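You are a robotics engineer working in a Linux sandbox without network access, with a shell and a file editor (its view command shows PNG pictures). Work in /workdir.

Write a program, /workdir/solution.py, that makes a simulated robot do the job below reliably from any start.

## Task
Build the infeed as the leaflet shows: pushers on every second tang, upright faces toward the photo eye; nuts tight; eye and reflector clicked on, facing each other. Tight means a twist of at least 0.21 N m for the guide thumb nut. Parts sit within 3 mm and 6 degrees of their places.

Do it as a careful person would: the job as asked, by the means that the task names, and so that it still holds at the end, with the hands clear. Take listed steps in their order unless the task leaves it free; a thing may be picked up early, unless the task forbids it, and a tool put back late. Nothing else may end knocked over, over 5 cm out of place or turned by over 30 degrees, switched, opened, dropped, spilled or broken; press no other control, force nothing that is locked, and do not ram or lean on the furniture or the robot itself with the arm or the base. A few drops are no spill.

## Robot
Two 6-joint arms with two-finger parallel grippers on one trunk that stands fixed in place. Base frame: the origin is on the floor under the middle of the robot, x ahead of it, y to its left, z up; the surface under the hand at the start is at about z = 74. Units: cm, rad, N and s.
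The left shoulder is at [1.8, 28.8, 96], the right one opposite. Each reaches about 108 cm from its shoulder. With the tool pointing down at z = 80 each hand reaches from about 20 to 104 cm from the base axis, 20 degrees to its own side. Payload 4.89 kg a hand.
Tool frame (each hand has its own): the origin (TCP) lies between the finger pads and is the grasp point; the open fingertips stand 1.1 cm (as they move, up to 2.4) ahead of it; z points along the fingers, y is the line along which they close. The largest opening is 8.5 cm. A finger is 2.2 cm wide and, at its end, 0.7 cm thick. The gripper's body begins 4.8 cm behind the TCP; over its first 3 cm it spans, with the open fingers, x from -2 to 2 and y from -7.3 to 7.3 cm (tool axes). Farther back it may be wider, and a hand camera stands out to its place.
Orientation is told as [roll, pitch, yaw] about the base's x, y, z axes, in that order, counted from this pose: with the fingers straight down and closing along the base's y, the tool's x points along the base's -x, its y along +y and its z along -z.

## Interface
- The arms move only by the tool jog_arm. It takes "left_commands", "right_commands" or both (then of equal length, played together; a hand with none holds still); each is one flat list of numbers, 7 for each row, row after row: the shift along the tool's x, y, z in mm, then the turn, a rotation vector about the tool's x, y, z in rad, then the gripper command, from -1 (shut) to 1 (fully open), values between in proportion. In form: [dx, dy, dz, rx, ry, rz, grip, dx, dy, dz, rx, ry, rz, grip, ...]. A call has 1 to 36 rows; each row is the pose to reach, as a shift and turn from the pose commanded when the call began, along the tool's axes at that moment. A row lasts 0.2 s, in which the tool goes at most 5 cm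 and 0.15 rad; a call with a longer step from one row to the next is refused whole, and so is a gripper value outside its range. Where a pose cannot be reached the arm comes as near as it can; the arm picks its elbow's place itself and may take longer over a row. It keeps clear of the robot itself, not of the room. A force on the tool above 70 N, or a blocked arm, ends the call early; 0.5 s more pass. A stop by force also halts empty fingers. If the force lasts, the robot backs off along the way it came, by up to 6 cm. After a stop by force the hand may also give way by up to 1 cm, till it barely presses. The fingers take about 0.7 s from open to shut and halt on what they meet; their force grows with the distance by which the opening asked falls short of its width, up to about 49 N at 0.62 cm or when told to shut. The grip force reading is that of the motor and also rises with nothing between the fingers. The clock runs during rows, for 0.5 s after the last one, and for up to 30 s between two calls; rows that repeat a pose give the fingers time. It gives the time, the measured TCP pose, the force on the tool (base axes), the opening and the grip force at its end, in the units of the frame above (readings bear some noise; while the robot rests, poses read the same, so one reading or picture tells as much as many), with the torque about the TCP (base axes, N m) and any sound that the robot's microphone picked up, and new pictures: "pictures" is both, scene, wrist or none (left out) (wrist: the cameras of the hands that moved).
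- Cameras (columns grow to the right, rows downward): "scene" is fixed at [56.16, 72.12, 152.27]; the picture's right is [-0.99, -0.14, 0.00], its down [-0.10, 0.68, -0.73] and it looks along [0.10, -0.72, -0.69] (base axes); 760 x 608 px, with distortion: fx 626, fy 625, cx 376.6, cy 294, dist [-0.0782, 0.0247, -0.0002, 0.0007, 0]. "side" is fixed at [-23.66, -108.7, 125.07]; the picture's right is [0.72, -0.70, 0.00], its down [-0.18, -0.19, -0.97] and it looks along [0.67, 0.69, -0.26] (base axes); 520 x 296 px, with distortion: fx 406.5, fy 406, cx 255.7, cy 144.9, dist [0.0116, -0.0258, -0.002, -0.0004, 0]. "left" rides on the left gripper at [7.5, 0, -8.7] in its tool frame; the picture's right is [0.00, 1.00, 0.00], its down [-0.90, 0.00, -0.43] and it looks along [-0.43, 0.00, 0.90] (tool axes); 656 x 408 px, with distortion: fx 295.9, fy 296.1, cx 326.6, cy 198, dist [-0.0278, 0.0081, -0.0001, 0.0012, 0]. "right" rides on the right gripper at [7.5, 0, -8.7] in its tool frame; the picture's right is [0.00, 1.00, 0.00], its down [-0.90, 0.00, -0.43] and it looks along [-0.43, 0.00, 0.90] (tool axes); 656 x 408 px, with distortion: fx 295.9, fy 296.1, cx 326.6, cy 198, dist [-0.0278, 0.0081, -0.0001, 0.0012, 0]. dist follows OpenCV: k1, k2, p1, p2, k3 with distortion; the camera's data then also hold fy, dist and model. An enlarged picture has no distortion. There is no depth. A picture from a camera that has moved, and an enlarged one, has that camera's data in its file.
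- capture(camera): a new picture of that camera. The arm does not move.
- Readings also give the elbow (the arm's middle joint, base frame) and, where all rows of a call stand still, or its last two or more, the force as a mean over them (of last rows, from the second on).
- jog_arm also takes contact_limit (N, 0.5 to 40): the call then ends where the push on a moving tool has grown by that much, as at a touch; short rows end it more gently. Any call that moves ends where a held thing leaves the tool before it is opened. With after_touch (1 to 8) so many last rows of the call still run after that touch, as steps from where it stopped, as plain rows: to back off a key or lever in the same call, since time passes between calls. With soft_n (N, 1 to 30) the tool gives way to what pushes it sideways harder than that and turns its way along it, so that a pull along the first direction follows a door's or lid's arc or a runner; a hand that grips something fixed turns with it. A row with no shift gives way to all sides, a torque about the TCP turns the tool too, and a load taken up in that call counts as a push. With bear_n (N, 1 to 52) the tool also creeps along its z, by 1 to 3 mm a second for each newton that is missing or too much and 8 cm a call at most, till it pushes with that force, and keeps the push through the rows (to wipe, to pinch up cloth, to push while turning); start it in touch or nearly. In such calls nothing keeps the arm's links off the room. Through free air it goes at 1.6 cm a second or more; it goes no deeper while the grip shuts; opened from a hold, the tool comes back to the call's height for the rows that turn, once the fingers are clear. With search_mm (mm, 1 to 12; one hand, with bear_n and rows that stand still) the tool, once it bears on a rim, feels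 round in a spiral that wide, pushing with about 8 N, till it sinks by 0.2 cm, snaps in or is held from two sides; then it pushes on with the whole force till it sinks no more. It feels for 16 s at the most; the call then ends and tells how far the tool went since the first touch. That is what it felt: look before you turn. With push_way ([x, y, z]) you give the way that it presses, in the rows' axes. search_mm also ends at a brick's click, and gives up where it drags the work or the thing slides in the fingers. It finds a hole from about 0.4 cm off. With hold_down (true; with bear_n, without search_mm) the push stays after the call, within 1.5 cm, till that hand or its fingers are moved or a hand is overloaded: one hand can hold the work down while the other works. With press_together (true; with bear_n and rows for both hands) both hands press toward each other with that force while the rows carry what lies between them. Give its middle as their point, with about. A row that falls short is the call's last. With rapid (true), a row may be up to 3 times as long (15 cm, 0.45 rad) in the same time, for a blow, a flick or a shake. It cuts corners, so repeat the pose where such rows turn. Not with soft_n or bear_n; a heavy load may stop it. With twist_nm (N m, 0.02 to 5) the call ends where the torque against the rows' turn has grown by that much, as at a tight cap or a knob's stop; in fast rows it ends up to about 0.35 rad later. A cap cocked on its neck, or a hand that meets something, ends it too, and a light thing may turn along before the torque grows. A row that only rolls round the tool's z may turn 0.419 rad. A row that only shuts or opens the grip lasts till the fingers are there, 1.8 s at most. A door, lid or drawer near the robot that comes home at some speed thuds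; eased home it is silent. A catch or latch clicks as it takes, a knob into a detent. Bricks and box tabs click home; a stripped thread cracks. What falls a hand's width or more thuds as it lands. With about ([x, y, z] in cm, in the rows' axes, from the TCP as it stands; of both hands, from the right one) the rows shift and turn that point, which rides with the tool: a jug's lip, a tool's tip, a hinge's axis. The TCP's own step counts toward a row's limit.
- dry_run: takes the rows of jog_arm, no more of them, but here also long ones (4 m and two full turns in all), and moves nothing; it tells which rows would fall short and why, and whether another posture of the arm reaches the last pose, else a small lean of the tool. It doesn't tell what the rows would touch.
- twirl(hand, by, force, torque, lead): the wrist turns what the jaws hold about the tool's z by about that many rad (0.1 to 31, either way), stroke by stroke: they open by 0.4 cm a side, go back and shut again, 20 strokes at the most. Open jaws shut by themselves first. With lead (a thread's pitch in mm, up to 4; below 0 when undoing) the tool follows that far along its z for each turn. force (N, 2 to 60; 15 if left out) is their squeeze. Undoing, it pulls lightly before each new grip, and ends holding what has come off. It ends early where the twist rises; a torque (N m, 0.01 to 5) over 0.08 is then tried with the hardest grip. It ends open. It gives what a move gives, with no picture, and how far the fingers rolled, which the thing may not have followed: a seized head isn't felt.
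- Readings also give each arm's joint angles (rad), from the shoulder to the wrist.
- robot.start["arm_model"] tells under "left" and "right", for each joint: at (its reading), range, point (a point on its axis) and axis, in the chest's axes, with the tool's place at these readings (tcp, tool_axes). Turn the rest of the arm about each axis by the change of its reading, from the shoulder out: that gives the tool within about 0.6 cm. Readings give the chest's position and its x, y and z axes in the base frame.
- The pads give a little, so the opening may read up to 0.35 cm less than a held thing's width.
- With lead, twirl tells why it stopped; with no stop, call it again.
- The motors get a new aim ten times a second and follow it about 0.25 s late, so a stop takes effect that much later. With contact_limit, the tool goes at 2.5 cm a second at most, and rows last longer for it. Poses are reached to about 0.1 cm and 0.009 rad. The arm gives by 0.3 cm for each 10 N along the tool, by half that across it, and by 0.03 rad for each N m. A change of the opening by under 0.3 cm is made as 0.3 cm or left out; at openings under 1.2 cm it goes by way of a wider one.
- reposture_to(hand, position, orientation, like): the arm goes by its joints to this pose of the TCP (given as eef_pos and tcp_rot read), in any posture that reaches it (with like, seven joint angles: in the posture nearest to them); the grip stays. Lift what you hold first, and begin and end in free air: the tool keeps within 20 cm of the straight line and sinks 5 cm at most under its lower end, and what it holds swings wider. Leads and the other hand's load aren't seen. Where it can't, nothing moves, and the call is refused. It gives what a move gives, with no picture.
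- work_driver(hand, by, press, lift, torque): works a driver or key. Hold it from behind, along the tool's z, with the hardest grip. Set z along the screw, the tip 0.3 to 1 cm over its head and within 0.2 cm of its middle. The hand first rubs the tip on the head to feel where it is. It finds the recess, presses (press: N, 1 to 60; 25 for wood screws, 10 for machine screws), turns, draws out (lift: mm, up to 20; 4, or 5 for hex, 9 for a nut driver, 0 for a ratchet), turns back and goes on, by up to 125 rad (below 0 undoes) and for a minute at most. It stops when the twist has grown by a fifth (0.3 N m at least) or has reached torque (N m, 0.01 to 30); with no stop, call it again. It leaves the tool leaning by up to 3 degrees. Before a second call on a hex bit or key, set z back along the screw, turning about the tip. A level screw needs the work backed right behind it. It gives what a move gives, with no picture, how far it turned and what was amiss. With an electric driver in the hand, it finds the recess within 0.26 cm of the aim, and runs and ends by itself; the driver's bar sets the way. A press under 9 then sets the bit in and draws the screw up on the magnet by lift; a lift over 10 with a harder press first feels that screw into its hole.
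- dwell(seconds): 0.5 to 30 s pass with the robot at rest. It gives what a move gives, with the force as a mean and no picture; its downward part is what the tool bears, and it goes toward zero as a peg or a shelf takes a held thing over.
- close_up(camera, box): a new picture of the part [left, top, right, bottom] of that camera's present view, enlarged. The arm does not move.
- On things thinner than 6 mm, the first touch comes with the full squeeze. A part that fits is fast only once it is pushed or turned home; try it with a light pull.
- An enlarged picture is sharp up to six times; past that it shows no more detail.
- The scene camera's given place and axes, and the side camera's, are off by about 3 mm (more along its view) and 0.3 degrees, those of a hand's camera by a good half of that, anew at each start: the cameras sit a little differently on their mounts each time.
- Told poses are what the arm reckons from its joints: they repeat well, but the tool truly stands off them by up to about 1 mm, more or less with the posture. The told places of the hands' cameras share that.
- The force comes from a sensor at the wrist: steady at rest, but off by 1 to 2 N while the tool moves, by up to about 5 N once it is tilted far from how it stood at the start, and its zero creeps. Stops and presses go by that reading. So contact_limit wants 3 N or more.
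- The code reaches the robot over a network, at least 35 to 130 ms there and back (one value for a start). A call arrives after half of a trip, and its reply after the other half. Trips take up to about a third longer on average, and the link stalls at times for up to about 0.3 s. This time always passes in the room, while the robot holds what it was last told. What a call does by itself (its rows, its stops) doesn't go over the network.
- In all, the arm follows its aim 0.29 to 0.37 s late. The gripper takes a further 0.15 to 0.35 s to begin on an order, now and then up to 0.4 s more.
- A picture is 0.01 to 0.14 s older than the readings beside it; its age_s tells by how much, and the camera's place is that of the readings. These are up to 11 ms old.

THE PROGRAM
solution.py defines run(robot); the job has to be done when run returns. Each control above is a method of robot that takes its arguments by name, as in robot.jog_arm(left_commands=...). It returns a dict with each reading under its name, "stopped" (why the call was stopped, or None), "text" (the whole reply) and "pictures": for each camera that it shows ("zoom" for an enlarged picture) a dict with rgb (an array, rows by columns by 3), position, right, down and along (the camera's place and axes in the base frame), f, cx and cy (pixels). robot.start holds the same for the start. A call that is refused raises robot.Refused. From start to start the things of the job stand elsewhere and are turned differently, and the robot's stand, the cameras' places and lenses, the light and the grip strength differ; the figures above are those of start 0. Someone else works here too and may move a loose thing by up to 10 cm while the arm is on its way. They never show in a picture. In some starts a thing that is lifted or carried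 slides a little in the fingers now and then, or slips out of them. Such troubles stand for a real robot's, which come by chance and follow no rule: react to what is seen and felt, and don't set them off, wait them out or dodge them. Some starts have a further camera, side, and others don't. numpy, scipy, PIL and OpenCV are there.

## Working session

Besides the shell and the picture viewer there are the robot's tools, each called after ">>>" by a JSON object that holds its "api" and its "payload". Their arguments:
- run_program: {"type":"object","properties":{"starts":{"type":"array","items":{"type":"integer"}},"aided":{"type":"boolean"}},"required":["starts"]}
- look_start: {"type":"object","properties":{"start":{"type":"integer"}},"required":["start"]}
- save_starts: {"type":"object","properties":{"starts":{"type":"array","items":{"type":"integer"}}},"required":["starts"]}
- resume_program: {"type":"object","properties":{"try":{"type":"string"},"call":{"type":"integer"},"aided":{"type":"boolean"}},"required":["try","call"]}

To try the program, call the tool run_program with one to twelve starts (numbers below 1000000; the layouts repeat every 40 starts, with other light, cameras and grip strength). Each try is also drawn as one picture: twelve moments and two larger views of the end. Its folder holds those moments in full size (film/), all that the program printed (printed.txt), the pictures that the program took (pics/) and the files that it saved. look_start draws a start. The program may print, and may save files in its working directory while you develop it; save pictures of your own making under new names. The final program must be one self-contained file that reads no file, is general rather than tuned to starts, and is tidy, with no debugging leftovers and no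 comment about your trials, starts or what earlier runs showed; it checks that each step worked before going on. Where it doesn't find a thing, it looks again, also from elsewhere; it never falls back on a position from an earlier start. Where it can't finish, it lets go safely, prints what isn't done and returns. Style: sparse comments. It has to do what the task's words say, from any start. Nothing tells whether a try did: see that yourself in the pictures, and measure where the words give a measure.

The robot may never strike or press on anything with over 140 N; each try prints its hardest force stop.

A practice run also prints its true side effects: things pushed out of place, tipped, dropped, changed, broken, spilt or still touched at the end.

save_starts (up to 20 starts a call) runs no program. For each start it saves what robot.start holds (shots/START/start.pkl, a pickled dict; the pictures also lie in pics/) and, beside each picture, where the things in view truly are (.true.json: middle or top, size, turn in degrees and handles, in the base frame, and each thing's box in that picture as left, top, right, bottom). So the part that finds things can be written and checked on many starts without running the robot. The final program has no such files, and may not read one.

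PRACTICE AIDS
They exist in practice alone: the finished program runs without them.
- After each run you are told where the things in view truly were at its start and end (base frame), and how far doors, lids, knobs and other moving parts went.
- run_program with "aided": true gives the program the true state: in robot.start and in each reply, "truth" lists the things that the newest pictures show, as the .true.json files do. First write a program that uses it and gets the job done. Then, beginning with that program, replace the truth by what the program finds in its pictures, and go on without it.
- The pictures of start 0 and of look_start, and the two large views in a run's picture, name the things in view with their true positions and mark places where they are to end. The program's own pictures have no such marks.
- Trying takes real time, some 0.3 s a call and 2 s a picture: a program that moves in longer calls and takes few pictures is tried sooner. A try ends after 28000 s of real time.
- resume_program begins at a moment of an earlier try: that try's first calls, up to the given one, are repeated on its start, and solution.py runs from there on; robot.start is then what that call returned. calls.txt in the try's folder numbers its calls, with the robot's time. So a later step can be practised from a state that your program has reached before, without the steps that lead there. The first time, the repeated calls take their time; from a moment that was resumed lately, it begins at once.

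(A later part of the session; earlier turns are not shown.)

```bash
cd /workdir && cat dev/f_scene.py
```

```text
# ---------------------------------------------------------------- finding things

class Part:
    def __init__(self, kind, T, score=0.0):
        self.kind, self.T, self.score = kind, T, score

    @property
    def body(self):
        return self.kind.shape, self.T

    @property
    def middle(self):
        return apply(self.T, self.kind.shape.middle)


def cover(view, bodies, grow=0):
    """The pixels that these shapes take up."""
    mask = np.zeros(view.size[::-1], np.uint8)
    for shape, T in bodies:
        to_camera = inv(view.T) @ T
        for solid in shape.solids:
            local = apply(to_camera, solid)
            if local[:, 2].min() > 0.5:
                cv2.fillConvexPoly(mask, cv2.convexHull(np.rint(view.pixels(local)).astype(np.int32)), 1)
    return cv2.dilate(mask, np.ones((2 * grow + 1,) * 2, np.uint8)) > 0


def has_paint(name, rgb, bench):
    """Tells the colours of the kit apart, relative to the colour of the bench."""
    relative = (rgb + 4) / (bench + 4)
    r, g, b = np.moveaxis(relative, -1, 0)
    most, least = np.maximum(np.maximum(r, g), b), np.minimum(np.minimum(r, g), b)
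    if name == "warm":
        return (r > 1.9 * g) & (r > 2.2 * b) & (r > 0.45)
    if name == "green":
        return (g > 1.5 * r) & (g > 1.3 * b) & (g > 0.2)
    if name == "blue":
        return (b > 2.0 * r) & (b > 1.25 * g) & (b > 0.3)
    if name == "pale":
        return (least > 1.3) & (most < 1.6 * least)
    if name == "brass":
        return (r > 2.2 * b) & (g > 1.5 * b) & (r > 1.05 * g) & (r < 2.1 * g) & (r > 0.45)
    return most < (0.6 if name == "black" else 1.1)


def socket_on_top(view, T, others):
    """Whether the picture shows a hole in what would be the top of an eye or reflector at T."""
    points = apply(T, [(0, 0, 3.6), *rectangle(0, 0, 3.6, 0.7, 0.9)])
    if unit(view.T[:3, 3] - points[0]) @ T[:3, 2] < 0.2 or not view.sees(points, others).all():
        return False
    middle, *rim = view.sample(view.project(points)[None])[0].sum(1)
    return middle < 0.7 * min(rim)


def disc(radius):
    return cv2.getStructuringElement(cv2.MORPH_ELLIPSE, (2 * int(radius) + 1,) * 2)


def best_place(views, inside, outside, places):
    """Of these (x, y, yaw), the one where the inside points look brightest against the outside points."""
    total = np.zeros(len(places))
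    cos, sin = np.cos(places[:, 2:]), np.sin(places[:, 2:])
    points = np.vstack([inside, outside])
    world = np.stack([places[:, :1] + cos * points[:, 0] - sin * points[:, 1],
                      places[:, 1:2] + sin * points[:, 0] + cos * points[:, 1], 0 * cos + points[:, 2]], -1)
    for view in views:
        light = np.log(cv2.GaussianBlur(view.rgb.min(2), (0, 0), 1.5) + 20)
        light[cover(view, view.blockers, 3)] = np.nan
        light[[0, -1]] = light[:, [0, -1]] = np.nan
        for i in range(0, len(places), 5000):
            values = view.sample(view.project(world[i:i + 5000]), light)
            total[i:i + 5000] += np.nansum(np.clip(values[:, :len(inside)] - values[:, len(inside):], -0.3, 0.7), 1)
    return places[total.argmax()]


class Evidence:
    """What each pixel of a picture says for or against a part of one sort that is not yet accounted for."""

    def __init__(self, scene, view, kind):
        self.view, self.eye, self.votes = view, view.T[:3, 3], {}
        rows, columns = np.arange(1, view.size[1], 3), np.arange(1, view.size[0], 3)
        ends = view.ground(grid_of(rows, columns)[:, ::-1], TABLE)
        bodies = view.blockers + scene.bodies(sure=True) + [(SURROUNDINGS, scene.conveyor)]
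        entries = np.array([np.ones(len(ends))] + [shape.hits(T, self.eye, ends).min(0) for shape, T in bodies])

        def image(values):
            return cv2.resize(np.float32(values).reshape(len(rows), -1), view.size, interpolation=cv2.INTER_NEAREST)

        self.depth = cv2.erode(image(entries.min(0) * np.linalg.norm(ends - self.eye, axis=1)), disc(2))
        self.depth[[0, -1]] = self.depth[:, [0, -1]] = 0
        paints = {CONVEYOR: ("pale", "dark", "brass"), **{kind.shape: kind.paints for kind in KIT}}
        rgb = cv2.GaussianBlur(view.rgb, (0, 0), 0.7)
        own = np.any([has_paint(paint, rgb, scene.bench) for paint in kind.paints], 0)
        for paint in kind.paints:
            shows = np.array([False] + [paint in paints.get(shape, [paint]) for shape, _ in bodies])
            known = cv2.dilate(image(shows[entries.argmin(0)] | ~scene.on_bench(ends)), disc(4)) > 0
            found = has_paint("black" if paint == "dark" else paint, rgb, scene.bench)
            weight = 0.5 if paint == "dark" else 1
            self.votes[paint] = np.float32(np.where(found, weight * ~known, np.where(own, -0.2, -1)))

    def patches(self, least, most):
        """The pixels of each coloured patch whose area lies between these, largest first."""
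        view = self.view
        mask = np.any([votes == 1 for votes in self.votes.values()], 0)
        scale = view.focal[0] / (self.eye[2] - TABLE)
        labels, count = ndimage.label(cv2.morphologyEx(np.uint8(mask), cv2.MORPH_OPEN, disc(0.2 * scale)))
        patches = [np.argwhere(labels == i + 1)[:, ::-1] for i in range(count)]
        return sorted((pixels for pixels in patches if least < len(pixels) / scale ** 2 < most), key=len, reverse=True)

    def weigh(self, paint, points, normals):
        """The votes on the faces that these points of many poses turn to the camera."""
        sight = np.float32(self.eye) - points
        distance = np.linalg.norm(sight, axis=-1)
        pixels = self.view.project(points)
        shown = np.maximum(np.sum(sight * normals, -1), 0) / distance * (distance < self.view.sample(pixels, self.depth) + 0.2)
        return np.sum(shown * self.view.sample(pixels, self.votes[paint]), -1)


def likely_poses(evidence, kind, pixels, level):
    """Poses in which a part explains a patch of the first picture and the other pictures too, best first.

    If `level`, only those in which it rests on the bench or on a flat top of the infeed.
    """
    shape, rng = kind.shape, np.random.default_rng(len(pixels))
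    count, climbers, tries = 2000, 24 if level else 48, 20
    rests = Rotation.from_matrix([kind.lying(down, (0, 0), 0)[:3, :3] for down, _ in kind.rests])

    def heights(turns):
        return -(turns.as_matrix()[:, 2] @ (shape.corners - shape.middle).T).min(1)

    def merits(turns, middles):
        axes = np.swapaxes(turns.as_matrix(), 1, 2)
        middles[:, 2] = np.maximum(middles[:, 2], TABLE + heights(turns))
        return sum(e.weigh(paint, middles[:, None] + (skin[:, :3] - shape.middle) @ axes, skin[:, 3:] @ axes)
                   for paint, skin in kind.skins.items() for e in evidence)

    def drawn(near):
        """Random poses on the rays through the patch, at heights near these."""
        z = rng.choice(near, count) + rng.normal(0, 0.4, count)
        a, b = (evidence[0].view.ground(rng.choice(pixels, count), z[:, None]) for _ in range(2))
        yaws = heading((a - b).T) if kind.long else rng.uniform(0, 2 * np.pi, count)
        turns = rests[rng.integers(len(rests), size=count)]
        if not level:
            pitches = rng.normal(0, 0.2, count) if kind.long else np.arcsin(rng.uniform(-1, 1, count))
            turns = Rotation.from_euler("xy", np.c_[rng.uniform(0, 2 * np.pi, count), pitches])
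        turns = Rotation.from_rotvec(np.outer(yaws, Z)) * turns
        middles = evidence[0].view.ground([pixels.mean(0)] * count, z[:, None]) + rng.normal(0, 0.3, (count, 3))
        middles += turns.apply(X) * rng.normal(0, 4 * kind.long, (count, 1))
        if level:
            levels = heights(turns)[:, None] + TABLE + np.array([0, DECK, DECK + 1.19, DECK + 1.56])
            middles[:, 2] = levels[np.arange(count), np.abs(levels - z[:, None]).argmin(1)]
        best = np.argsort(-merits(turns, middles))[:climbers]
        return turns[best], middles[best]

    turns, middles = drawn(drawn(TABLE + np.arange(0.5, 10, 0.5))[1][:, 2])
    parent = np.repeat(np.arange(climbers), tries)
    for spread in np.geomspace(1.2 if kind.long else 0.7, 0.06, 12 if level else 20):
        steps = spread * rng.normal(size=(len(parent), 6)) * (rng.random((len(parent), 6)) < 0.5)
        steps[::tries] = 0
        if level:
            middles = middles[parent] + steps[:, :3] * [1, 1, 0]
            turns = Rotation.from_rotvec(steps[:, 3:] * Z / shape.radius) * turns[parent]
        else:
            middles = middles[parent] + turns[parent].apply(steps[:, :3])
            turns = turns[parent] * Rotation.from_rotvec(steps[:, 3:] / shape.levers)
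        merit = merits(turns, middles).reshape(climbers, tries)
        best = merit.argmax(1) + tries * np.arange(climbers)
        turns, middles = turns[best], middles[best]
    merit, poses = merit.max(1), []
    for i in np.argsort(-merit)[:np.sum(merit > max(0.6 * merit.max(), 3))]:
        T = kind.plain(pose(middles[i], turns[i].as_matrix()) @ pose(-shape.middle))
        if all(np.abs(apply(T - U, shape.corners)).max() > 0.6 for U in poses):
            poses.append(T)
    return poses


class Scene:
    """Where the conveyor, the leaflet and the parts are."""

    def __init__(self):
        self.conveyor = self.leaflet = self.bench = None
        self.loose, self.built, self.failed_grasps = [], [], []

    def bodies(self, without=None, sure=False, away_from=None):
        fixed = [(shape, T) for shape, T in ((CONVEYOR, self.conveyor), (LEAFLET, self.leaflet)) if T is not None]
        loose = [part for part in self.loose if (not sure or part.score > 0.88 or part.kind.long)
                 and (away_from is None or np.linalg.norm((part.middle - away_from)[:2]) > 2.2)]
        return fixed + [part.body for part in loose + self.built if part is not without]

    def on_bench(self, points, margin=0.0):
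        local = apply(inv(self.conveyor), points)
        return (np.abs(local[..., 0] - 1.7) < 65 - margin) & (np.abs(local[..., 1] - 8.2) < 35 - margin)

    def find_conveyor(self, views):
        pairs = [((x, s * a), (x, s * b)) for x in np.linspace(-13, 14, 7) for s in (1, -1)
                 for a, b in ((2, 0.6), (5.2, 6.9))]
        pairs += [((a, y), (b, y)) for y in (-5, -2.2, 2.2, 5) for a, b in ((-13.6, -15.4), (14.2, 18.8))]
        pairs += [((14.0, y), (16.4, y)) for y in (-4, 4)] * 3
        inside, outside = (np.c_[side, np.full(len(side), TABLE + DECK)] for side in np.swapaxes(pairs, 0, 1))
        place = best_place(views, inside, outside, grid_of(np.arange(58, 98, 0.8), np.arange(-30, 42, 0.8),
                                                           np.arange(-0.15, 0.16, 0.075) - np.pi / 2))
        place = best_place(views, inside, outside, place + grid_of(np.arange(-1, 1.1, 0.25), np.arange(-3, 3.1, 0.25),
                                                                   np.arange(-0.06, 0.07, 0.02)))
        T = pose((*place[:2], TABLE + DECK), rot(Z * place[2]))
        T, score, _ = fit(views, CONVEYOR, T, (0.6, 1.2, 0, 0, 0, 0.03))
        self.conveyor = T if score > 0.4 else None
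        return self.conveyor is not None

    def find_leaflet(self, views):
        pairs = [((x, 1.0), (x, -1.5)) for x in np.linspace(-20, 20, 11)]
        pairs += [((s * 20.2, up), (s * 22.5, up)) for up in (1, 3, 6, 10, 15) for s in (1, -1)]
        inside, outside = (np.c_[side[:, 0], side[:, 1] * 0.48 - 9.4, side[:, 1] * 0.88 + TABLE]
                           for side in np.swapaxes(pairs, 0, 1))
        around = grid_of(np.arange(16, 38, 0.8), np.arange(-16, 20, 1.0), np.arange(-0.28, 0.29, 0.035))
        place = best_place(views, inside, outside, around + [*self.conveyor[:2, 3], heading(self.conveyor[:, 0])])
        T = pose((*place[:2], TABLE), rot(Z * place[2]))
        self.leaflet = fit(views, LEAFLET, T, (0.8, 0.8, 0, 0, 0, 0.03), self.bodies())[0]

    def open_bench(self, view, bodies, grow=2):
        """The pixels that show the bench or something not yet known on it."""
        columns, rows = np.arange(0, view.size[0] + 7, 8), np.arange(0, view.size[1] + 7, 8)
        local = apply(inv(self.conveyor), view.ground(grid_of(rows, columns)[:, ::-1], TABLE + 1))
        depth = np.minimum(64.3 - np.abs(local[:, 0] - 1.7), 35 - np.abs(local[:, 1] - 8)).reshape(len(rows), -1)
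        pixels = grid_of(np.arange(view.size[1]), np.arange(view.size[0]))[:, ::-1].reshape(*view.size[::-1], 2)
        inside = view.sample(pixels / 8, np.clip(depth, -20, 20).astype(np.float32)) > 0
        return inside & ~cover(view, view.blockers, 4) & ~cover(view, bodies, grow)

    def colours(self, view, part, others):
        """For rays that should meet the coloured faces of a part: whether the picture has that colour there."""
        shape, eye = part.kind.shape, view.T[:3, 3]
        steps = np.linspace(-0.9, 0.9, 7)
        inner = apply(part.T, shape.middle + grid_of(steps, steps, steps) * np.ptp(shape.corners, axis=0) / 2)
        entries = shape.hits(part.T, eye, inner)
        met = np.isfinite(entries.min(0)) & np.isin(entries.argmin(0), part.kind.painted)
        points = eye + (inner[met] - eye) * (entries.min(0)[met, None] - 0.005)
        points = points[view.sees(points, others)]
        if not len(points):
            return np.zeros(0, bool)
        rgb = view.sample(view.project(points)[None])[0]
        matches = has_paint(part.kind.paint, rgb, self.bench)
        relative = rgb / self.bench
        glare = (relative.min(1) > 0.75) & (relative.min(1) + relative.max(1) > 2.3)
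        return matches[matches | ~glare]

    def nearest_views(self, views, part, others, share=0.25):
        spots = apply(part.T, part.kind.shape.corners * 0.5 + part.kind.shape.middle * 0.5)
        if part.kind.long:
            spots = apply(part.T, part.kind.shape.points[::9])
        views = [view for view in views if view.sees(spots, others).mean() > share]
        return sorted(views, key=lambda view: np.linalg.norm(view.T[:3, 3] - part.middle) / view.focal[0])[:4]

    def settle(self, views, part, reach, others):
        """Fits a part by sliding and turning it where it lies."""
        kind = part.kind
        turn = 0 if kind.turned and abs(part.T[2, 2]) > 0.99 else min(reach / kind.shape.radius, 0.25)
        return self.rated(views, kind, *fit(views, kind.shape, part.T, (reach, reach, 0, 0, 0, turn), others), others)

    def rated(self, views, kind, T, score, count, others):
        """The part as fitted. Its score is 0 unless edges and colour bear it out."""
        found = Part(kind, T)
        if count > 0.1 * len(kind.shape.points):
            matches = np.concatenate([self.colours(view, found, others) for view in views])
            share = (matches.sum() + 8) / (len(matches) + 10)
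            wrong_end = kind in (EYE, REFLECTOR) and any(socket_on_top(view, T, others) for view in views)
            if score > 0.4 and share > (0.3 if kind is GUIDE else 0.7) and not wrong_end:
                found.score = score + 0.3 * share
        return found

    def reconsider(self, views, part, others):
        """Of all the ways in which a part may lie at its spot, the one that fits the pictures best."""
        kind, pixel = part.kind, views[-1].project(part.middle)
        bearing = heading(part.T[:, 2 if abs(part.T[2, 2]) < 0.7 else 0])
        found = [part]
        for (down, _), quarter in itertools.product(kind.rests, range(4)):
            T = kind.lying(down, (0, 0), 0)
            place = views[-1].ground([pixel], apply(T, kind.shape.middle)[2])[0]
            T = kind.lying(down, place, bearing - heading(T[:, 2 if abs(T[2, 2]) < 0.7 else 0]) + quarter * np.pi / 2)
            found.append(self.settle(views, Part(kind, T), 0.6, others))
        return max(found, key=lambda other: other.score + 0.02 * (other is part))

    def admit(self, part):
        """Lists a part unless a better one takes up its place, or the kit has enough better ones."""
        rivals = [other for other in self.loose if np.linalg.norm(other.middle - part.middle) < 1.8]
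        if part.score > max([0.6] + [other.score for other in rivals]):
            self.loose = [other for other in self.loose if other not in rivals] + [part]
            ranked = sorted((other for other in self.loose if other.kind is part.kind), key=lambda other: -other.score)
            for other in ranked[KIT[part.kind] - sum(other.kind is part.kind for other in self.built):]:
                self.loose.remove(other)

    def locate(self, views, kind, pixels):
        """Lists the part that makes a patch in the first view, however it lies."""
        others, evidence = self.bodies(sure=True), [Evidence(self, view, kind) for view in views]
        found = [self.settle(views, Part(kind, T), 0.4, others) for T in likely_poses(evidence, kind, pixels, True)[:10]]
        if max([0] + [part.score for part in found]) < 1:
            for T in likely_poses(evidence, kind, pixels, False)[:20]:
                T, score, count = polish(views, kind.shape, T, others)
                found.append(self.rated(views, kind, kind.plain(T), score - 0.04, count, others))
        for part in found:
            if part.score > 0.78 and part.score == max(other.score for other in found):
                self.admit(part)

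    def guesses(self, view, kind, blob, free, rests):
        """Poses of a small part that fill a blob of its colour, best first."""
        rows, columns = np.nonzero(blob)
        centre = np.array([columns.mean(), rows.mean()])
        pad = int(4 * view.focal[0] / np.linalg.norm(view.ground([centre], TABLE)[0] - view.T[:3, 3]))
        corner = np.maximum(centre.astype(int) - pad, 0)
        window = np.s_[corner[1]:int(centre[1]) + pad, corner[0]:int(centre[0]) + pad]
        found = []
        for down, _ in rests:
            for yaw in np.arange(1 if kind.turned and abs(down[2]) > 0.99 else 24) * np.pi / 12:
                height, aim = apply(kind.lying(down, (0, 0), yaw), kind.shape.middle)[2], centre
                for _ in range(3):
                    T = kind.lying(down, view.ground([aim], height)[0], yaw)
                    shown = np.zeros(free[window].shape, np.uint8)
                    for i in kind.painted:
                        outline = np.rint((view.project(apply(T, kind.shape.solids[i])) - corner) * 4)
                        cv2.fillConvexPoly(shown, cv2.convexHull(outline.astype(np.int32)), 1, shift=2)
                    shown = (shown > 0) & free[window]
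                    if not shown.any():
                        break
                    aim = aim + centre - corner - np.argwhere(shown).mean(0)[::-1]
                else:
                    found.append((np.sum(shown & blob[window]) / np.sum(shown | blob[window]), T))
        return [T for overlap, T in sorted(found, key=lambda guess: -guess[0]) if overlap > 0.55]

    def blobs(self, views, paint):
        """Patches of a colour that a small part on the bench might make, largest first."""
        found = []
        for view in views:
            free = ~cover(view, view.blockers, 4) & ~cover(view, self.bodies(sure=True), 1)
            mask = has_paint(paint, cv2.GaussianBlur(view.rgb, (0, 0), 0.7), self.bench) & free
            scale = view.focal[0] / (view.T[2, 3] - TABLE)
            mask = cv2.morphologyEx(mask.astype(np.uint8), cv2.MORPH_OPEN, disc(0.2 * scale))
            count, labels, stats, centres = cv2.connectedComponentsWithStats(mask)
            for i in range(1, count):
                spot = view.ground([centres[i]], TABLE + 2)[0]
                ray = spot - view.T[:3, 3]
                area = stats[i, 4] * (ray @ view.T[:3, 2]) ** 3 / np.linalg.norm(ray) / view.focal[0] ** 2
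                if 1.2 < area < 22 and self.on_bench(spot, -3):
                    found.append((stats[i, 4], view, labels == i, free, spot))
        return [blob[1:] for blob in sorted(found, key=lambda blob: -blob[0])]

    def find_small(self, views, paint, kinds):
        for view, blob, free, spot in self.blobs(views, paint):
            for kind in kinds:
                if np.sum(blob & cover(view, self.bodies(sure=True))) > 0.5 * blob.sum():
                    break
                tried = []
                for T in self.guesses(view, kind, blob, free, kind.rests[:1 + (kind is EYE)]):
                    if len(tried) < 4 and all(np.linalg.norm(rotvec(inv(T) @ U)) > 0.4 for U in tried):
                        tried.append(T)
                        others = self.bodies(away_from=spot)
                        near = self.nearest_views(views, Part(kind, T), others)
                        self.admit(self.settle(near, Part(kind, T), 0.35, others))

    def find_nuts(self, views):
        """An upright nut shows a black hole in an even, dark ring."""
        cell = 0.15
        xs, ys = np.arange(-29, 36, cell) + self.conveyor[0, 3], np.arange(-68, 65, cell) + self.conveyor[1, 3]
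        plane = grid_of(xs, ys, [TABLE + 3.2]).reshape(len(xs), len(ys), 3)
        ring = disc(7) - np.pad(disc(4), 3)
        spots = []
        for view in views:
            grey = (view.rgb / self.bench).mean(2).astype(np.float32)
            grey[cover(view, view.blockers, 4) | cover(view, self.bodies(sure=True))] = 9
            grey[[0, -1]] = grey[:, [0, -1]] = 9
            level = np.log(cv2.GaussianBlur(view.sample(view.project(plane), grey), (0, 0), 0.7) + 0.05)
            depth = (cv2.erode(level, ring) - level) * (cv2.dilate(level, ring) < 0.3)
            peaks = np.argwhere((depth > 0.3) & (depth >= cv2.dilate(depth, disc(8))))
            spots += [(depth[i, j], plane[i, j]) for i, j in peaks]
        tried = []
        for _, spot in sorted(spots, key=lambda spot: -spot[0])[:30]:
            if all(np.linalg.norm(spot - other) > 0.8 for other in tried):
                tried.append(spot)
                part, others = Part(NUT, NUT.lying(-Z, spot, 0)), self.bodies(away_from=spot)
                self.admit(self.settle(self.nearest_views(views, part, others), part, 0.3, others))

    def find_long(self, views, kind):
        cell = 0.4
        xs, ys = np.arange(-30, 46, cell) + self.conveyor[0, 3], np.arange(-70, 70, cell) + self.conveyor[1, 3]
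        ground = grid_of(xs, ys, [TABLE + 1.0]).reshape(len(xs), len(ys), 3)
        votes, looks = np.zeros((2, len(xs), len(ys)), np.float32)
        for view in views:
            free = self.open_bench(view, self.bodies())
            free[[0, -1]] = free[:, [0, -1]] = False
            pixels = view.project(ground)
            looks += view.sample(pixels, free.astype(np.float32))
            votes += view.sample(pixels, (free & has_paint(kind.paint, view.rgb, self.bench)).astype(np.float32))
        evidence = (votes - 0.3 * looks) / np.maximum(looks, 1)
        half_width = np.ptp(kind.shape.corners[:, 1]) / 2
        offsets = grid_of(np.arange(-40, 41) * cell, np.arange(-40, 41) * cell).reshape(81, 81, 2)
        yaws = np.arange(60) * np.pi / 60
        for _ in range(4):
            if np.sum(evidence > 0.2) * cell ** 2 < 15 or not self.lacks(kind):
                return
            scores = []
            for yaw in yaws:
                along, across = np.abs(np.moveaxis(offsets @ rot(Z * yaw)[:2, :2], -1, 0))
                inside = (along < 13.5) & (across < half_width)
                rim = (along < 15) & (across < half_width + 0.8) & ~inside
                scores.append(cv2.filter2D(evidence, -1, ((inside - 0.6 * rim) / inside.sum()).astype(np.float32)))
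            k, i, j = np.unravel_index(np.argmax(scores), (len(yaws), len(xs), len(ys)))
            if scores[k][i, j] < 0.17:
                return
            others = self.bodies()
            for flip in (0, np.pi)[:3 - len(kind.twins)]:
                part = Part(kind, kind.lying(-Z, ground[i, j], yaws[k] + flip))
                self.admit(self.settle(self.nearest_views(views, part, others), part, 1.5, others))
            along, across = np.abs(np.moveaxis((ground - ground[i, j]) @ rot(Z * yaws[k]), -1, 0))[:2]
            evidence[(along < 14.5) & (across < half_width + 0.7)] = 0

    def lacks(self, kind):
        return sum(part.kind is kind and part.score > 0.72 for part in self.loose + self.built) < KIT[kind]

    def review(self, views):
        """Refits the loose parts in sight, and forgets those that are not there."""
        bare = [view.rgb[self.open_bench(view, self.bodies())][::7] for view in views]
        if sum(map(len, bare)) > 500:
            self.bench = np.median(np.vstack(bare), 0)
        for part in list(self.loose):
            others = self.bodies(part)
            near = self.nearest_views(views, part, others, 0.7)
            if near:
                self.loose.remove(part)
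                self.admit(self.settle(near, part, 0.4, others))

    def observe(self, views):
        """Brings the list of loose parts up to date with wide pictures."""
        self.review(views)
        self.find_small(views, "blue", [EYE])
        self.find_small(views, "warm", [PUSHER, REFLECTOR])
        self.find_long(views, STRIP)
        self.find_long(views, GUIDE)
        self.find_nuts(views)
```

```bash
cd /workdir && cat dev/g_robot.py dev/h_plan.py
```

```text
# ---------------------------------------------------------------- the arms

class Trouble(Exception):
    """A step that did not work out and may be tried again."""


class Stuck(Exception):
    """The job cannot be finished."""


class Arm:
    """One arm with its gripper and camera."""

    def __init__(self, robot, hand, readings):
        self.robot, self.hand, self.readings = robot, hand, readings
        self.side = 1 if hand == "left" else -1
        self.kin = Kinematics(robot.start, hand)
        self.aim = self.tool = self.measured()
        self.opening, self.snapped = OPEN, False
        self.lens = View(robot.start["pictures"][hand])
        self.mount = inv(self.tool) @ self.lens.told
        self.correction = np.eye(4)

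    def read(self, name):
        return self.readings[f"{self.hand}_{name}"]

    def measured(self):
        return pose(self.read("eef_pos"), Rotation.from_euler("xyz", self.read("tcp_rot")).as_matrix() @ TOOL_DOWN)

    @property
    def gap(self):
        return self.read("finger_gap")

    @property
    def holds(self):
        return not self.opening and self.gap > 0.1

    def ask(self, control, **arguments):
        try:
            return getattr(self.robot, control)(**arguments)
        except self.robot.Refused as refusal:
            raise Trouble(f"{control} was refused: {refusal}") from None

    def call(self, control, aim=None, **arguments):
        """Runs a control and keeps track of the commanded pose, from which the next rows count."""
        reply = self.ask(control, **arguments)
        self.readings.update(reply)
        self.snapped |= "snap" in reply["text"]
        tool = self.tool = self.measured()
        if aim is None or reply["stopped"]:
            self.aim = tool
        else:
            shift = np.clip(aim[:3, 3] - tool[:3, 3], -0.07, 0.07)
            turn = np.clip(rotvec(aim[:3, :3] @ tool[:3, :3].T), -0.006, 0.006)
            self.aim = pose(tool[:3, 3] + shift, rot(turn) @ tool[:3, :3])
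        return reply

    def line(self, A, B, step):
        """Poses from A to B, turning the way that the wrist's range allows."""
        (yaw, lean), (end_yaw, end_lean) = yaw_and_lean(A), yaw_and_lean(B)
        roll = self.kin.solve(B)[1] - self.kin.solve(A)[1]
        turn, tilt, shift = roll + wrap(end_yaw - yaw - roll), end_lean - lean, B[:3, 3] - A[:3, 3]
        count = int(max(np.linalg.norm(shift) / step, (abs(turn) + np.linalg.norm(tilt)) / 0.14)) + 1
        return [pose(A[:3, 3] + t * shift, tool_turn(yaw + t * turn, lean + t * tilt))
                for t in np.arange(1, count + 1) / count]

    def move(self, *goals, step=4.0, opening=None, hold=0, **options):
        """Goes through the goals in straight lines. Gives the reason if it was stopped."""
        if opening is not None:
            self.opening = opening
        path = [self.aim]
        for goal in goals:
            path += self.line(path[-1], goal, step)
        path = path[1:] + path[-1:] * hold
        while path:
            rows = []
            while path and len(rows) < 36 * 7 and np.linalg.norm(rotvec(inv(self.aim) @ path[0])) < 2.9:
                aim = path.pop(0)
                row = inv(self.aim) @ aim
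                rows += [*row[:3, 3] * 10, *rotvec(row), self.opening / OPEN * 2 - 1]
            stopped = self.call("jog_arm", aim, **{f"{self.hand}_commands": list(map(float, rows))}, **options)["stopped"]
            if not stopped and "bear_n" not in options:
                short = inv(self.aim) @ aim
                stopped = (np.linalg.norm(short[:3, 3]) > 0.9 or np.linalg.norm(rotvec(short)) > 0.05) and "it fell short"
            if stopped:
                return stopped
        return None

    def grip(self, opening):
        self.move(opening=opening, hold=2)

    def within_reach(self, T, spare):
        kin = self.kin
        inward = unit((kin.base - T[:3, 3]) * [1, 1, 0])
        for _ in range(40):
            stretch = kin.solve(T)[0]
            excess = stretch - np.clip(stretch, kin.shortest, kin.longest - spare)
            if abs(excess) < 0.01:
                break
            T = shifted(T, np.clip(excess, -1, 1) * inward)
        return T

    def view(self, points=None, margin=0.8):
        """A picture from the hand's camera, enlarged round the points if there are any."""
        if points is None:
            reply = self.ask("capture", camera=self.hand)
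        else:
            local = apply(inv(self.tool @ self.mount @ self.correction), points)
            pixels, size = self.lens.pixels(local), self.lens.size
            border = margin * self.lens.focal[0] / np.median(local[:, 2])
            half = size / 2 * np.clip(np.max((np.ptp(pixels, axis=0) + 2 * border) / size), 1 / 5, 0.99)
            middle = np.clip((pixels.min(0) + pixels.max(0)) / 2, half, size - half)
            reply = self.ask("close_up", camera=self.hand, box=[*map(float, np.r_[middle - half, middle + half])])
        picture, = reply["pictures"].values()
        view = View(picture, self.correction)
        self.tool = view.told @ inv(self.mount)
        view.blockers = [(gripper_shape(round(min(self.gap, OPEN), 1), False), self.tool)]
        return view


# ---------------------------------------------------------------- planning grasps

SAFE = TABLE + DECK + 6.2
STAGING_COST = 3.0


class Room:
    """Boxes round all that must not be hit."""

    def __init__(self, bodies):
        self.frames = np.concatenate([T @ shape.frames for shape, T in bodies])
        self.halves = np.concatenate([shape.halves for shape, _ in bodies])
        self.extents = np.einsum("nij,nj->ni", np.abs(self.frames[:, :3, :3]), self.halves)

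    def clearance(self, shape, T, enough=1.0):
        """A lower bound on the distance to a shape; negative where they overlap."""
        frames = T @ shape.frames
        extents = np.einsum("nij,nj->ni", np.abs(frames[:, :3, :3]), shape.halves)
        apart = self.frames[None, :, :3, 3] - frames[:, None, :3, 3]
        i, j = np.nonzero(np.all(np.abs(apart) < extents[:, None] + self.extents + enough, 2))
        if not len(i):
            return enough
        mine, theirs = frames[i, :3, :3].swapaxes(1, 2), self.frames[j, :3, :3].swapaxes(1, 2)
        crossed = unit(np.cross(mine[:, :, None], theirs[:, None]).reshape(-1, 9, 3))
        axes = np.concatenate([mine, theirs, crossed], 1)
        gaps = (np.abs(axes @ apart[i, j, :, None]) - np.abs(axes @ mine.swapaxes(1, 2)) @ shape.halves[i, :, None]
                - np.abs(axes @ theirs.swapaxes(1, 2)) @ self.halves[j, :, None])[..., 0]
        gaps[np.linalg.norm(axes, axis=2) < 0.9] = -np.inf
        return min(gaps.max(1).min(), enough)


class Grasps:
    """All poses of the tool, in a part's frame, that hold that sort of part."""

    def __init__(self, kind):
        own, found = Room([(kind.shape, np.eye(4))]), []
        slight = [0, 4, -4, 8, -8, 13, -13, 18, -18, 24, -24, 30, -30, 38, -38]
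        turns = np.radians(slight if kind.long else [*slight, *np.arange(45, 316, 7.5)])
        sizes = (0.9, 4, 7, 10, 12) if kind.long else (0.6,) if kind.turned else (0.6, 1.1)
        offsets = [0, *sizes, *-np.array(sizes)]
        for rank, (closing, width, point, depth) in enumerate(kind.grips):
            spins = np.arange(12) * np.pi / 12 if kind.turned and closing is Y else [0]
            for turn, offset, less in itertools.product(turns, offsets, (0, 0.3, 0.6)):
                along = rot(closing * turn) @ (np.cross(closing, X) if kind.long else X if closing[2] else -Z)
                across = np.cross(closing, along)
                tip = point + offset * (X if kind.long else across) + along * (depth - less)
                G = pose(tip - along * finger_reach(width), np.column_stack([across, closing, along]))
                shallow = less > 2 * abs(np.sin(turn)) + 0.35 * (not kind.long)
                if not shallow and own.clearance(gripper_shape(round(width + 0.3, 1)), G) > 0.05:
                    cost = 0.8 * rank + 1.5 * less + (0.3 if kind.long else 1.5) * abs(offset)
                    found += [(pose(turn=rot(Z * spin)) @ G @ flip, width, cost, abs(offset) < 1 - 0.9 * kind.turned)
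                              for spin in spins for flip in (np.eye(4), HALF_TURN)]
        self.frames, self.widths, self.costs, self.central = map(np.array, zip(*found))


GRASPS = {kind: Grasps(kind) for kind in KIT}


def backed(T, by):
    return shifted(T, -by * T[:3, 2])


class Stop:
    """A pose of a part at which an arm takes or leaves it, with the cost of each grasp there.

    At the edge of the arm's reach a long part may be held rolled about its length,
    and in a tight corner a small one may be taken askew.
    """

    def __init__(self, planner, T, final=False, slides=(np.zeros(3),), roll=0.0, skew=0.0):
        self.planner, self.T, self.final, self.slides, self.tried = planner, T, final, slides, {}
        self.twist = {"roll": roll, "skew": skew}
        kind, grasps = planner.kind, planner.grasps
        centre = pose(apply(T, kind.grips[0][2] if not final else kind.shape.middle * Z))
        turn = pose(2.2 * abs(roll) * Z, rot(T[:3, 0] * roll + Z * skew))
        self.held, self.slack = centre @ turn @ inv(centre) @ T, 1.8 * abs(skew)
        if final and kind is STRIP:
            self.held[2, 3] += 1.25
        self.tools = self.held @ grasps.frames
        lean = np.arccos(np.clip(-self.tools[:, 2, 2], -1, 1))
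        slant = np.maximum(np.abs(self.tools[:, 2, 1]) - abs(roll), 0)
        usable = (lean < (0.15 if kind.turned else 0.45)) & grasps.central & (slant < 0.1) if final else lean < 1.0
        dislike = (6 if final else 2) * lean + 25 * abs(roll) + 4 * slant
        for failed in planner.scene.failed_grasps:
            off = inv(failed) @ self.tools
            dislike += (np.abs(off[:, 1, 1]) * off[:, 2, 2] > 0.95) & (np.linalg.norm(off[:, :3, 3], axis=1) < 0.8)
        self.costs = np.full((len(planner.arms), len(lean)), np.inf)
        for costs, arm in zip(self.costs, planner.arms):
            spare = np.minimum(*(arm.kin.spare(pose(up * Z) @ self.tools[usable]) for up in (0, 3)))
            costs[usable] = np.where(spare > 0.4, dislike[usable] + 0.3 * np.maximum(2.5 - spare, 0), np.inf)

    def access(self, i):
        """The extra cost, the opening and the level slide with which grasp i gets in and out here, if it does."""
        if i not in self.tried:
            self.tried[i] = self.find_access(self.tools[i], self.planner.grasps.widths[i])
        return self.tried[i]

    def find_access(self, tool, width):
        width += self.slack
        things, closed = self.planner.things, gripper_shape(round(width, 1))
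        if self.planner.bench.clearance(closed, tool) < 0.12 or things.clearance(closed, tool) < 0.2:
            return None
        choices = []
        for extra in (1.6, 1.0, 0.6):
            room = min(things.clearance(gripper_shape(round(width + extra, 1)), backed(tool, by))
                       for by in (0, 1, 2.5, 5, 8))
            choices.append((min(room, extra / 2), width + extra))
            if room >= extra / 2:
                break
        margin, opening = max(choices)
        for slide in self.slides if margin > 0.08 else ():
            if all(things.clearance(closed, shifted(tool, slide + up * Z)) > 0.1 for up in (0.3, 1.5, 3, 6)):
                return 3 * max(0.6 - margin, 0) + 0.3 * np.linalg.norm(slide), opening, slide
        return None


class Move:
    """One arm carrying one part from one stop to another."""

    def __init__(self, planner, arm, index, pick, place, cost):
        self.arm, self.part, self.index, self.pick, self.place, self.cost = arm, planner.part, index, pick, place, cost
        self.width, self.grasp = planner.grasps.widths[index], planner.grasps.frames[index]
        _, self.opening, self.slide = pick.access(index)
        _, self.release, _ = place.access(index)
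        self.H = None


class Planner:
    """Finds the cheapest way to bring a part to one of its places, by way of the bench if need be."""

    def __init__(self, scene, arms, part, goals=(), bodies=None):
        self.scene, self.arms, self.part, self.kind = scene, arms, part, part.kind
        self.grasps = GRASPS[self.kind]
        self.things = Room((bodies or scene.bodies(part)) + [(SURROUNDINGS, scene.conveyor)])
        self.bench = Room([(BENCH, scene.conveyor)])
        self.pick = Stop(self, part.T, slides=self.slides(part.T))
        twins = [pose(turn=rot(Z * k * np.pi / 2)) for k in range(4)] if self.kind.turned else self.kind.twins
        rolls = (0, 0.06, -0.06, 0.12, -0.12) if self.kind.long else (0,)
        self.goals = [Stop(self, goal @ twin, True, roll=roll) for goal in goals for twin in twins for roll in rolls]

    def slides(self, T):
        """Level shifts after which a part lying at T can be lifted; none if it sits on a tang, stud or peg."""
        def room(way, up):
            return self.things.clearance(self.kind.shape, shifted(T, way + up * Z))

        ups, start = np.arange(0.3, 7, 0.8), min(room(0, 0.3), 0.15) - 0.02
        if start < -0.25 and all(room(0, up) > start - 0.3 for up in ups):
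            return [np.zeros(3)]
        ways = [np.zeros(3)] + [rot(Z * k * np.pi / 4)[0] * length for length in (0.6, 1.2, 2, 3) for k in range(8)]
        free = (way for way in ways if all(room(way * t, 0.3) > start for t in (0.3, 0.6))
                and all(room(way, up) > min(start, 0.1) for up in ups))
        return list(itertools.islice(free, 4)) or ways[:1]

    def cheapest(self, pick, places, bound=np.inf):
        least = np.array([self.grasps.costs + pick.costs + place.costs for place in places])
        best = None
        for index in np.argsort(least, axis=None)[:np.sum(least < bound)]:
            p, a, i = np.unravel_index(index, least.shape)
            if least[p, a, i] >= bound:
                break
            if pick.access(i) and places[p].access(i):
                cost = least[p, a, i] + pick.access(i)[0] + places[p].access(i)[0]
                if cost < bound:
                    best, bound = Move(self, self.arms[a], i, pick, places[p], cost), cost
        return best

    def direct(self):
        return self.cheapest(self.pick, self.goals)

    def renewed(self, move):
        """The same move for the scene as it is known now, if it still works."""
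        pick = Stop(self, self.part.T, slides=self.pick.slides, **move.pick.twist)
        place = Stop(self, move.place.T, move.place.final, **move.place.twist)
        spoilt = not place.final and self.things.clearance(self.kind.shape, place.T) < 0.5
        if not spoilt and move.arm.kin.spare(pick.tools[move.index]) > 0.1 and all(
                stop.access(move.index) for stop in (pick, place)):
            return Move(self, move.arm, move.index, pick, place, move.cost)
        return None

    def spots(self):
        """Places on the bench to set the part down, the roomiest and nearest first."""
        places = apply(self.scene.conveyor, grid_of(np.arange(-45, 46, 3.0), np.arange(-22, 15, 3.0), [-DECK]))
        post = Shape(1.0).box((-1, 1), (-1, 1), (0.1, 4), weight=0).done()
        room = np.array([self.things.clearance(post, pose(place), 8.0) for place in places])
        reach = np.array([[np.linalg.norm((place - arm.kin.base)[:2]) for arm in self.arms] for place in places])
        costs = 0.15 * (8 - room) + 0.1 * np.maximum(reach.max(1) - 86, 0) + 0.01 * np.abs(places[:, 1] - self.part.T[1, 3])
        costs += sum(0.25 * ~self.scene.on_bench(places, margin) for margin in (6, 9, 12))
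        return [(costs[k], places[k]) for k in np.argsort(costs) if room[k] > 2]

    def stops_at(self, spot, downs):
        """The stops at a spot on the bench with one of these directions pointing down, and their costs."""
        for down, yaw in itertools.product(downs, np.arange(12) * np.pi / 6):
            T = self.kind.lying(down, spot, yaw)
            room = self.things.clearance(self.kind.shape, T, 2.5)
            if room > 1 and self.scene.on_bench(apply(T, self.kind.shape.corners), 1.0).all():
                yield 0.5 * (2.5 - room), Stop(self, T)

    def staged(self, pick, turns):
        """A move to the bench that leaves the part so many turns from upright, and from where it can go on."""
        downs, next_downs = ([down for down, count in self.kind.rests if count == n] for n in (turns, turns - 1))
        best, bound, since = None, np.inf, 0
        for extra, spot in self.spots[:60 if self.kind.long else 8] if self.cheapest(pick, [pick]) else ():
            onward = [stop for _, stop in self.stops_at(spot, next_downs)] if turns else self.goals
            for cost, between in self.stops_at(spot, downs) if onward else ():
                cost += extra + STAGING_COST
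                first = self.cheapest(pick, [between], bound - cost)
                second = first and self.cheapest(between, onward, bound - cost - first.cost)
                if second:
                    first.cost += cost + second.cost
                    best, bound = first, first.cost
            since += best is not None
            if since > (12 if self.kind.long else 5):
                break
        return best

    def toppled(self, pick):
        """A move to the open bench, where the part is left to settle as it will."""
        for downs in (self.kind.tips, [-pick.T[2, :3]]) if self.cheapest(pick, [pick]) else ():
            for _, spot in self.spots[:30 if self.kind.long else 4]:
                stops = [stop for cost, stop in self.stops_at(spot, downs) if cost < 0.2]
                move = stops and self.cheapest(pick, stops)
                if move:
                    return move
        return None

    def aside(self):
        """A move to the bench that brings the part nearer to upright, or at least into the open."""
        twist = "roll" if self.kind.long else "skew"
        picks = [Stop(self, self.part.T, slides=self.pick.slides, **{twist: sign * angle})
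                 for angle in (0.12, 0.22, 0.33, 0.5) for sign in (1, -1) if self.kind is not STRIP]
        ways = [functools.partial(self.staged, turns=turns) for turns in range(self.kind.rest(self.part.T)[1] + 1)]
        moves = (way(pick) for group in (ways, [self.toppled]) for pick in [self.pick] + picks for way in group)
        return next(filter(None, moves), None)

    def best(self):
        move = self.direct()
        if move and move.cost > STAGING_COST:
            return min(move, self.staged(self.pick, 0) or move, key=lambda move: move.cost)
        return move or self.aside()


def places_for(kind, conveyor):
    if kind is PUSHER:
        local = [pose((k * TANG_PITCH, 0, -0.22)) for k in (-3, -1, 1, 3)]
    elif kind in (STRIP, GUIDE):
        local = [side @ pose((0, -STUD[1], 1.19 * (kind is GUIDE))) for side in (HALF_TURN, np.eye(4))]
    elif kind is NUT:
        local = [pose((i * STUD[0], j * STUD[1], 1.56)) for i, j in SIGNS]
    else:
        side = 1 if kind is EYE else -1
        local = [pose((PEG[0], side * PEG[1], 1.26), rot(-side * Z * np.pi / 2))]
    return [conveyor @ T for T in local]
```

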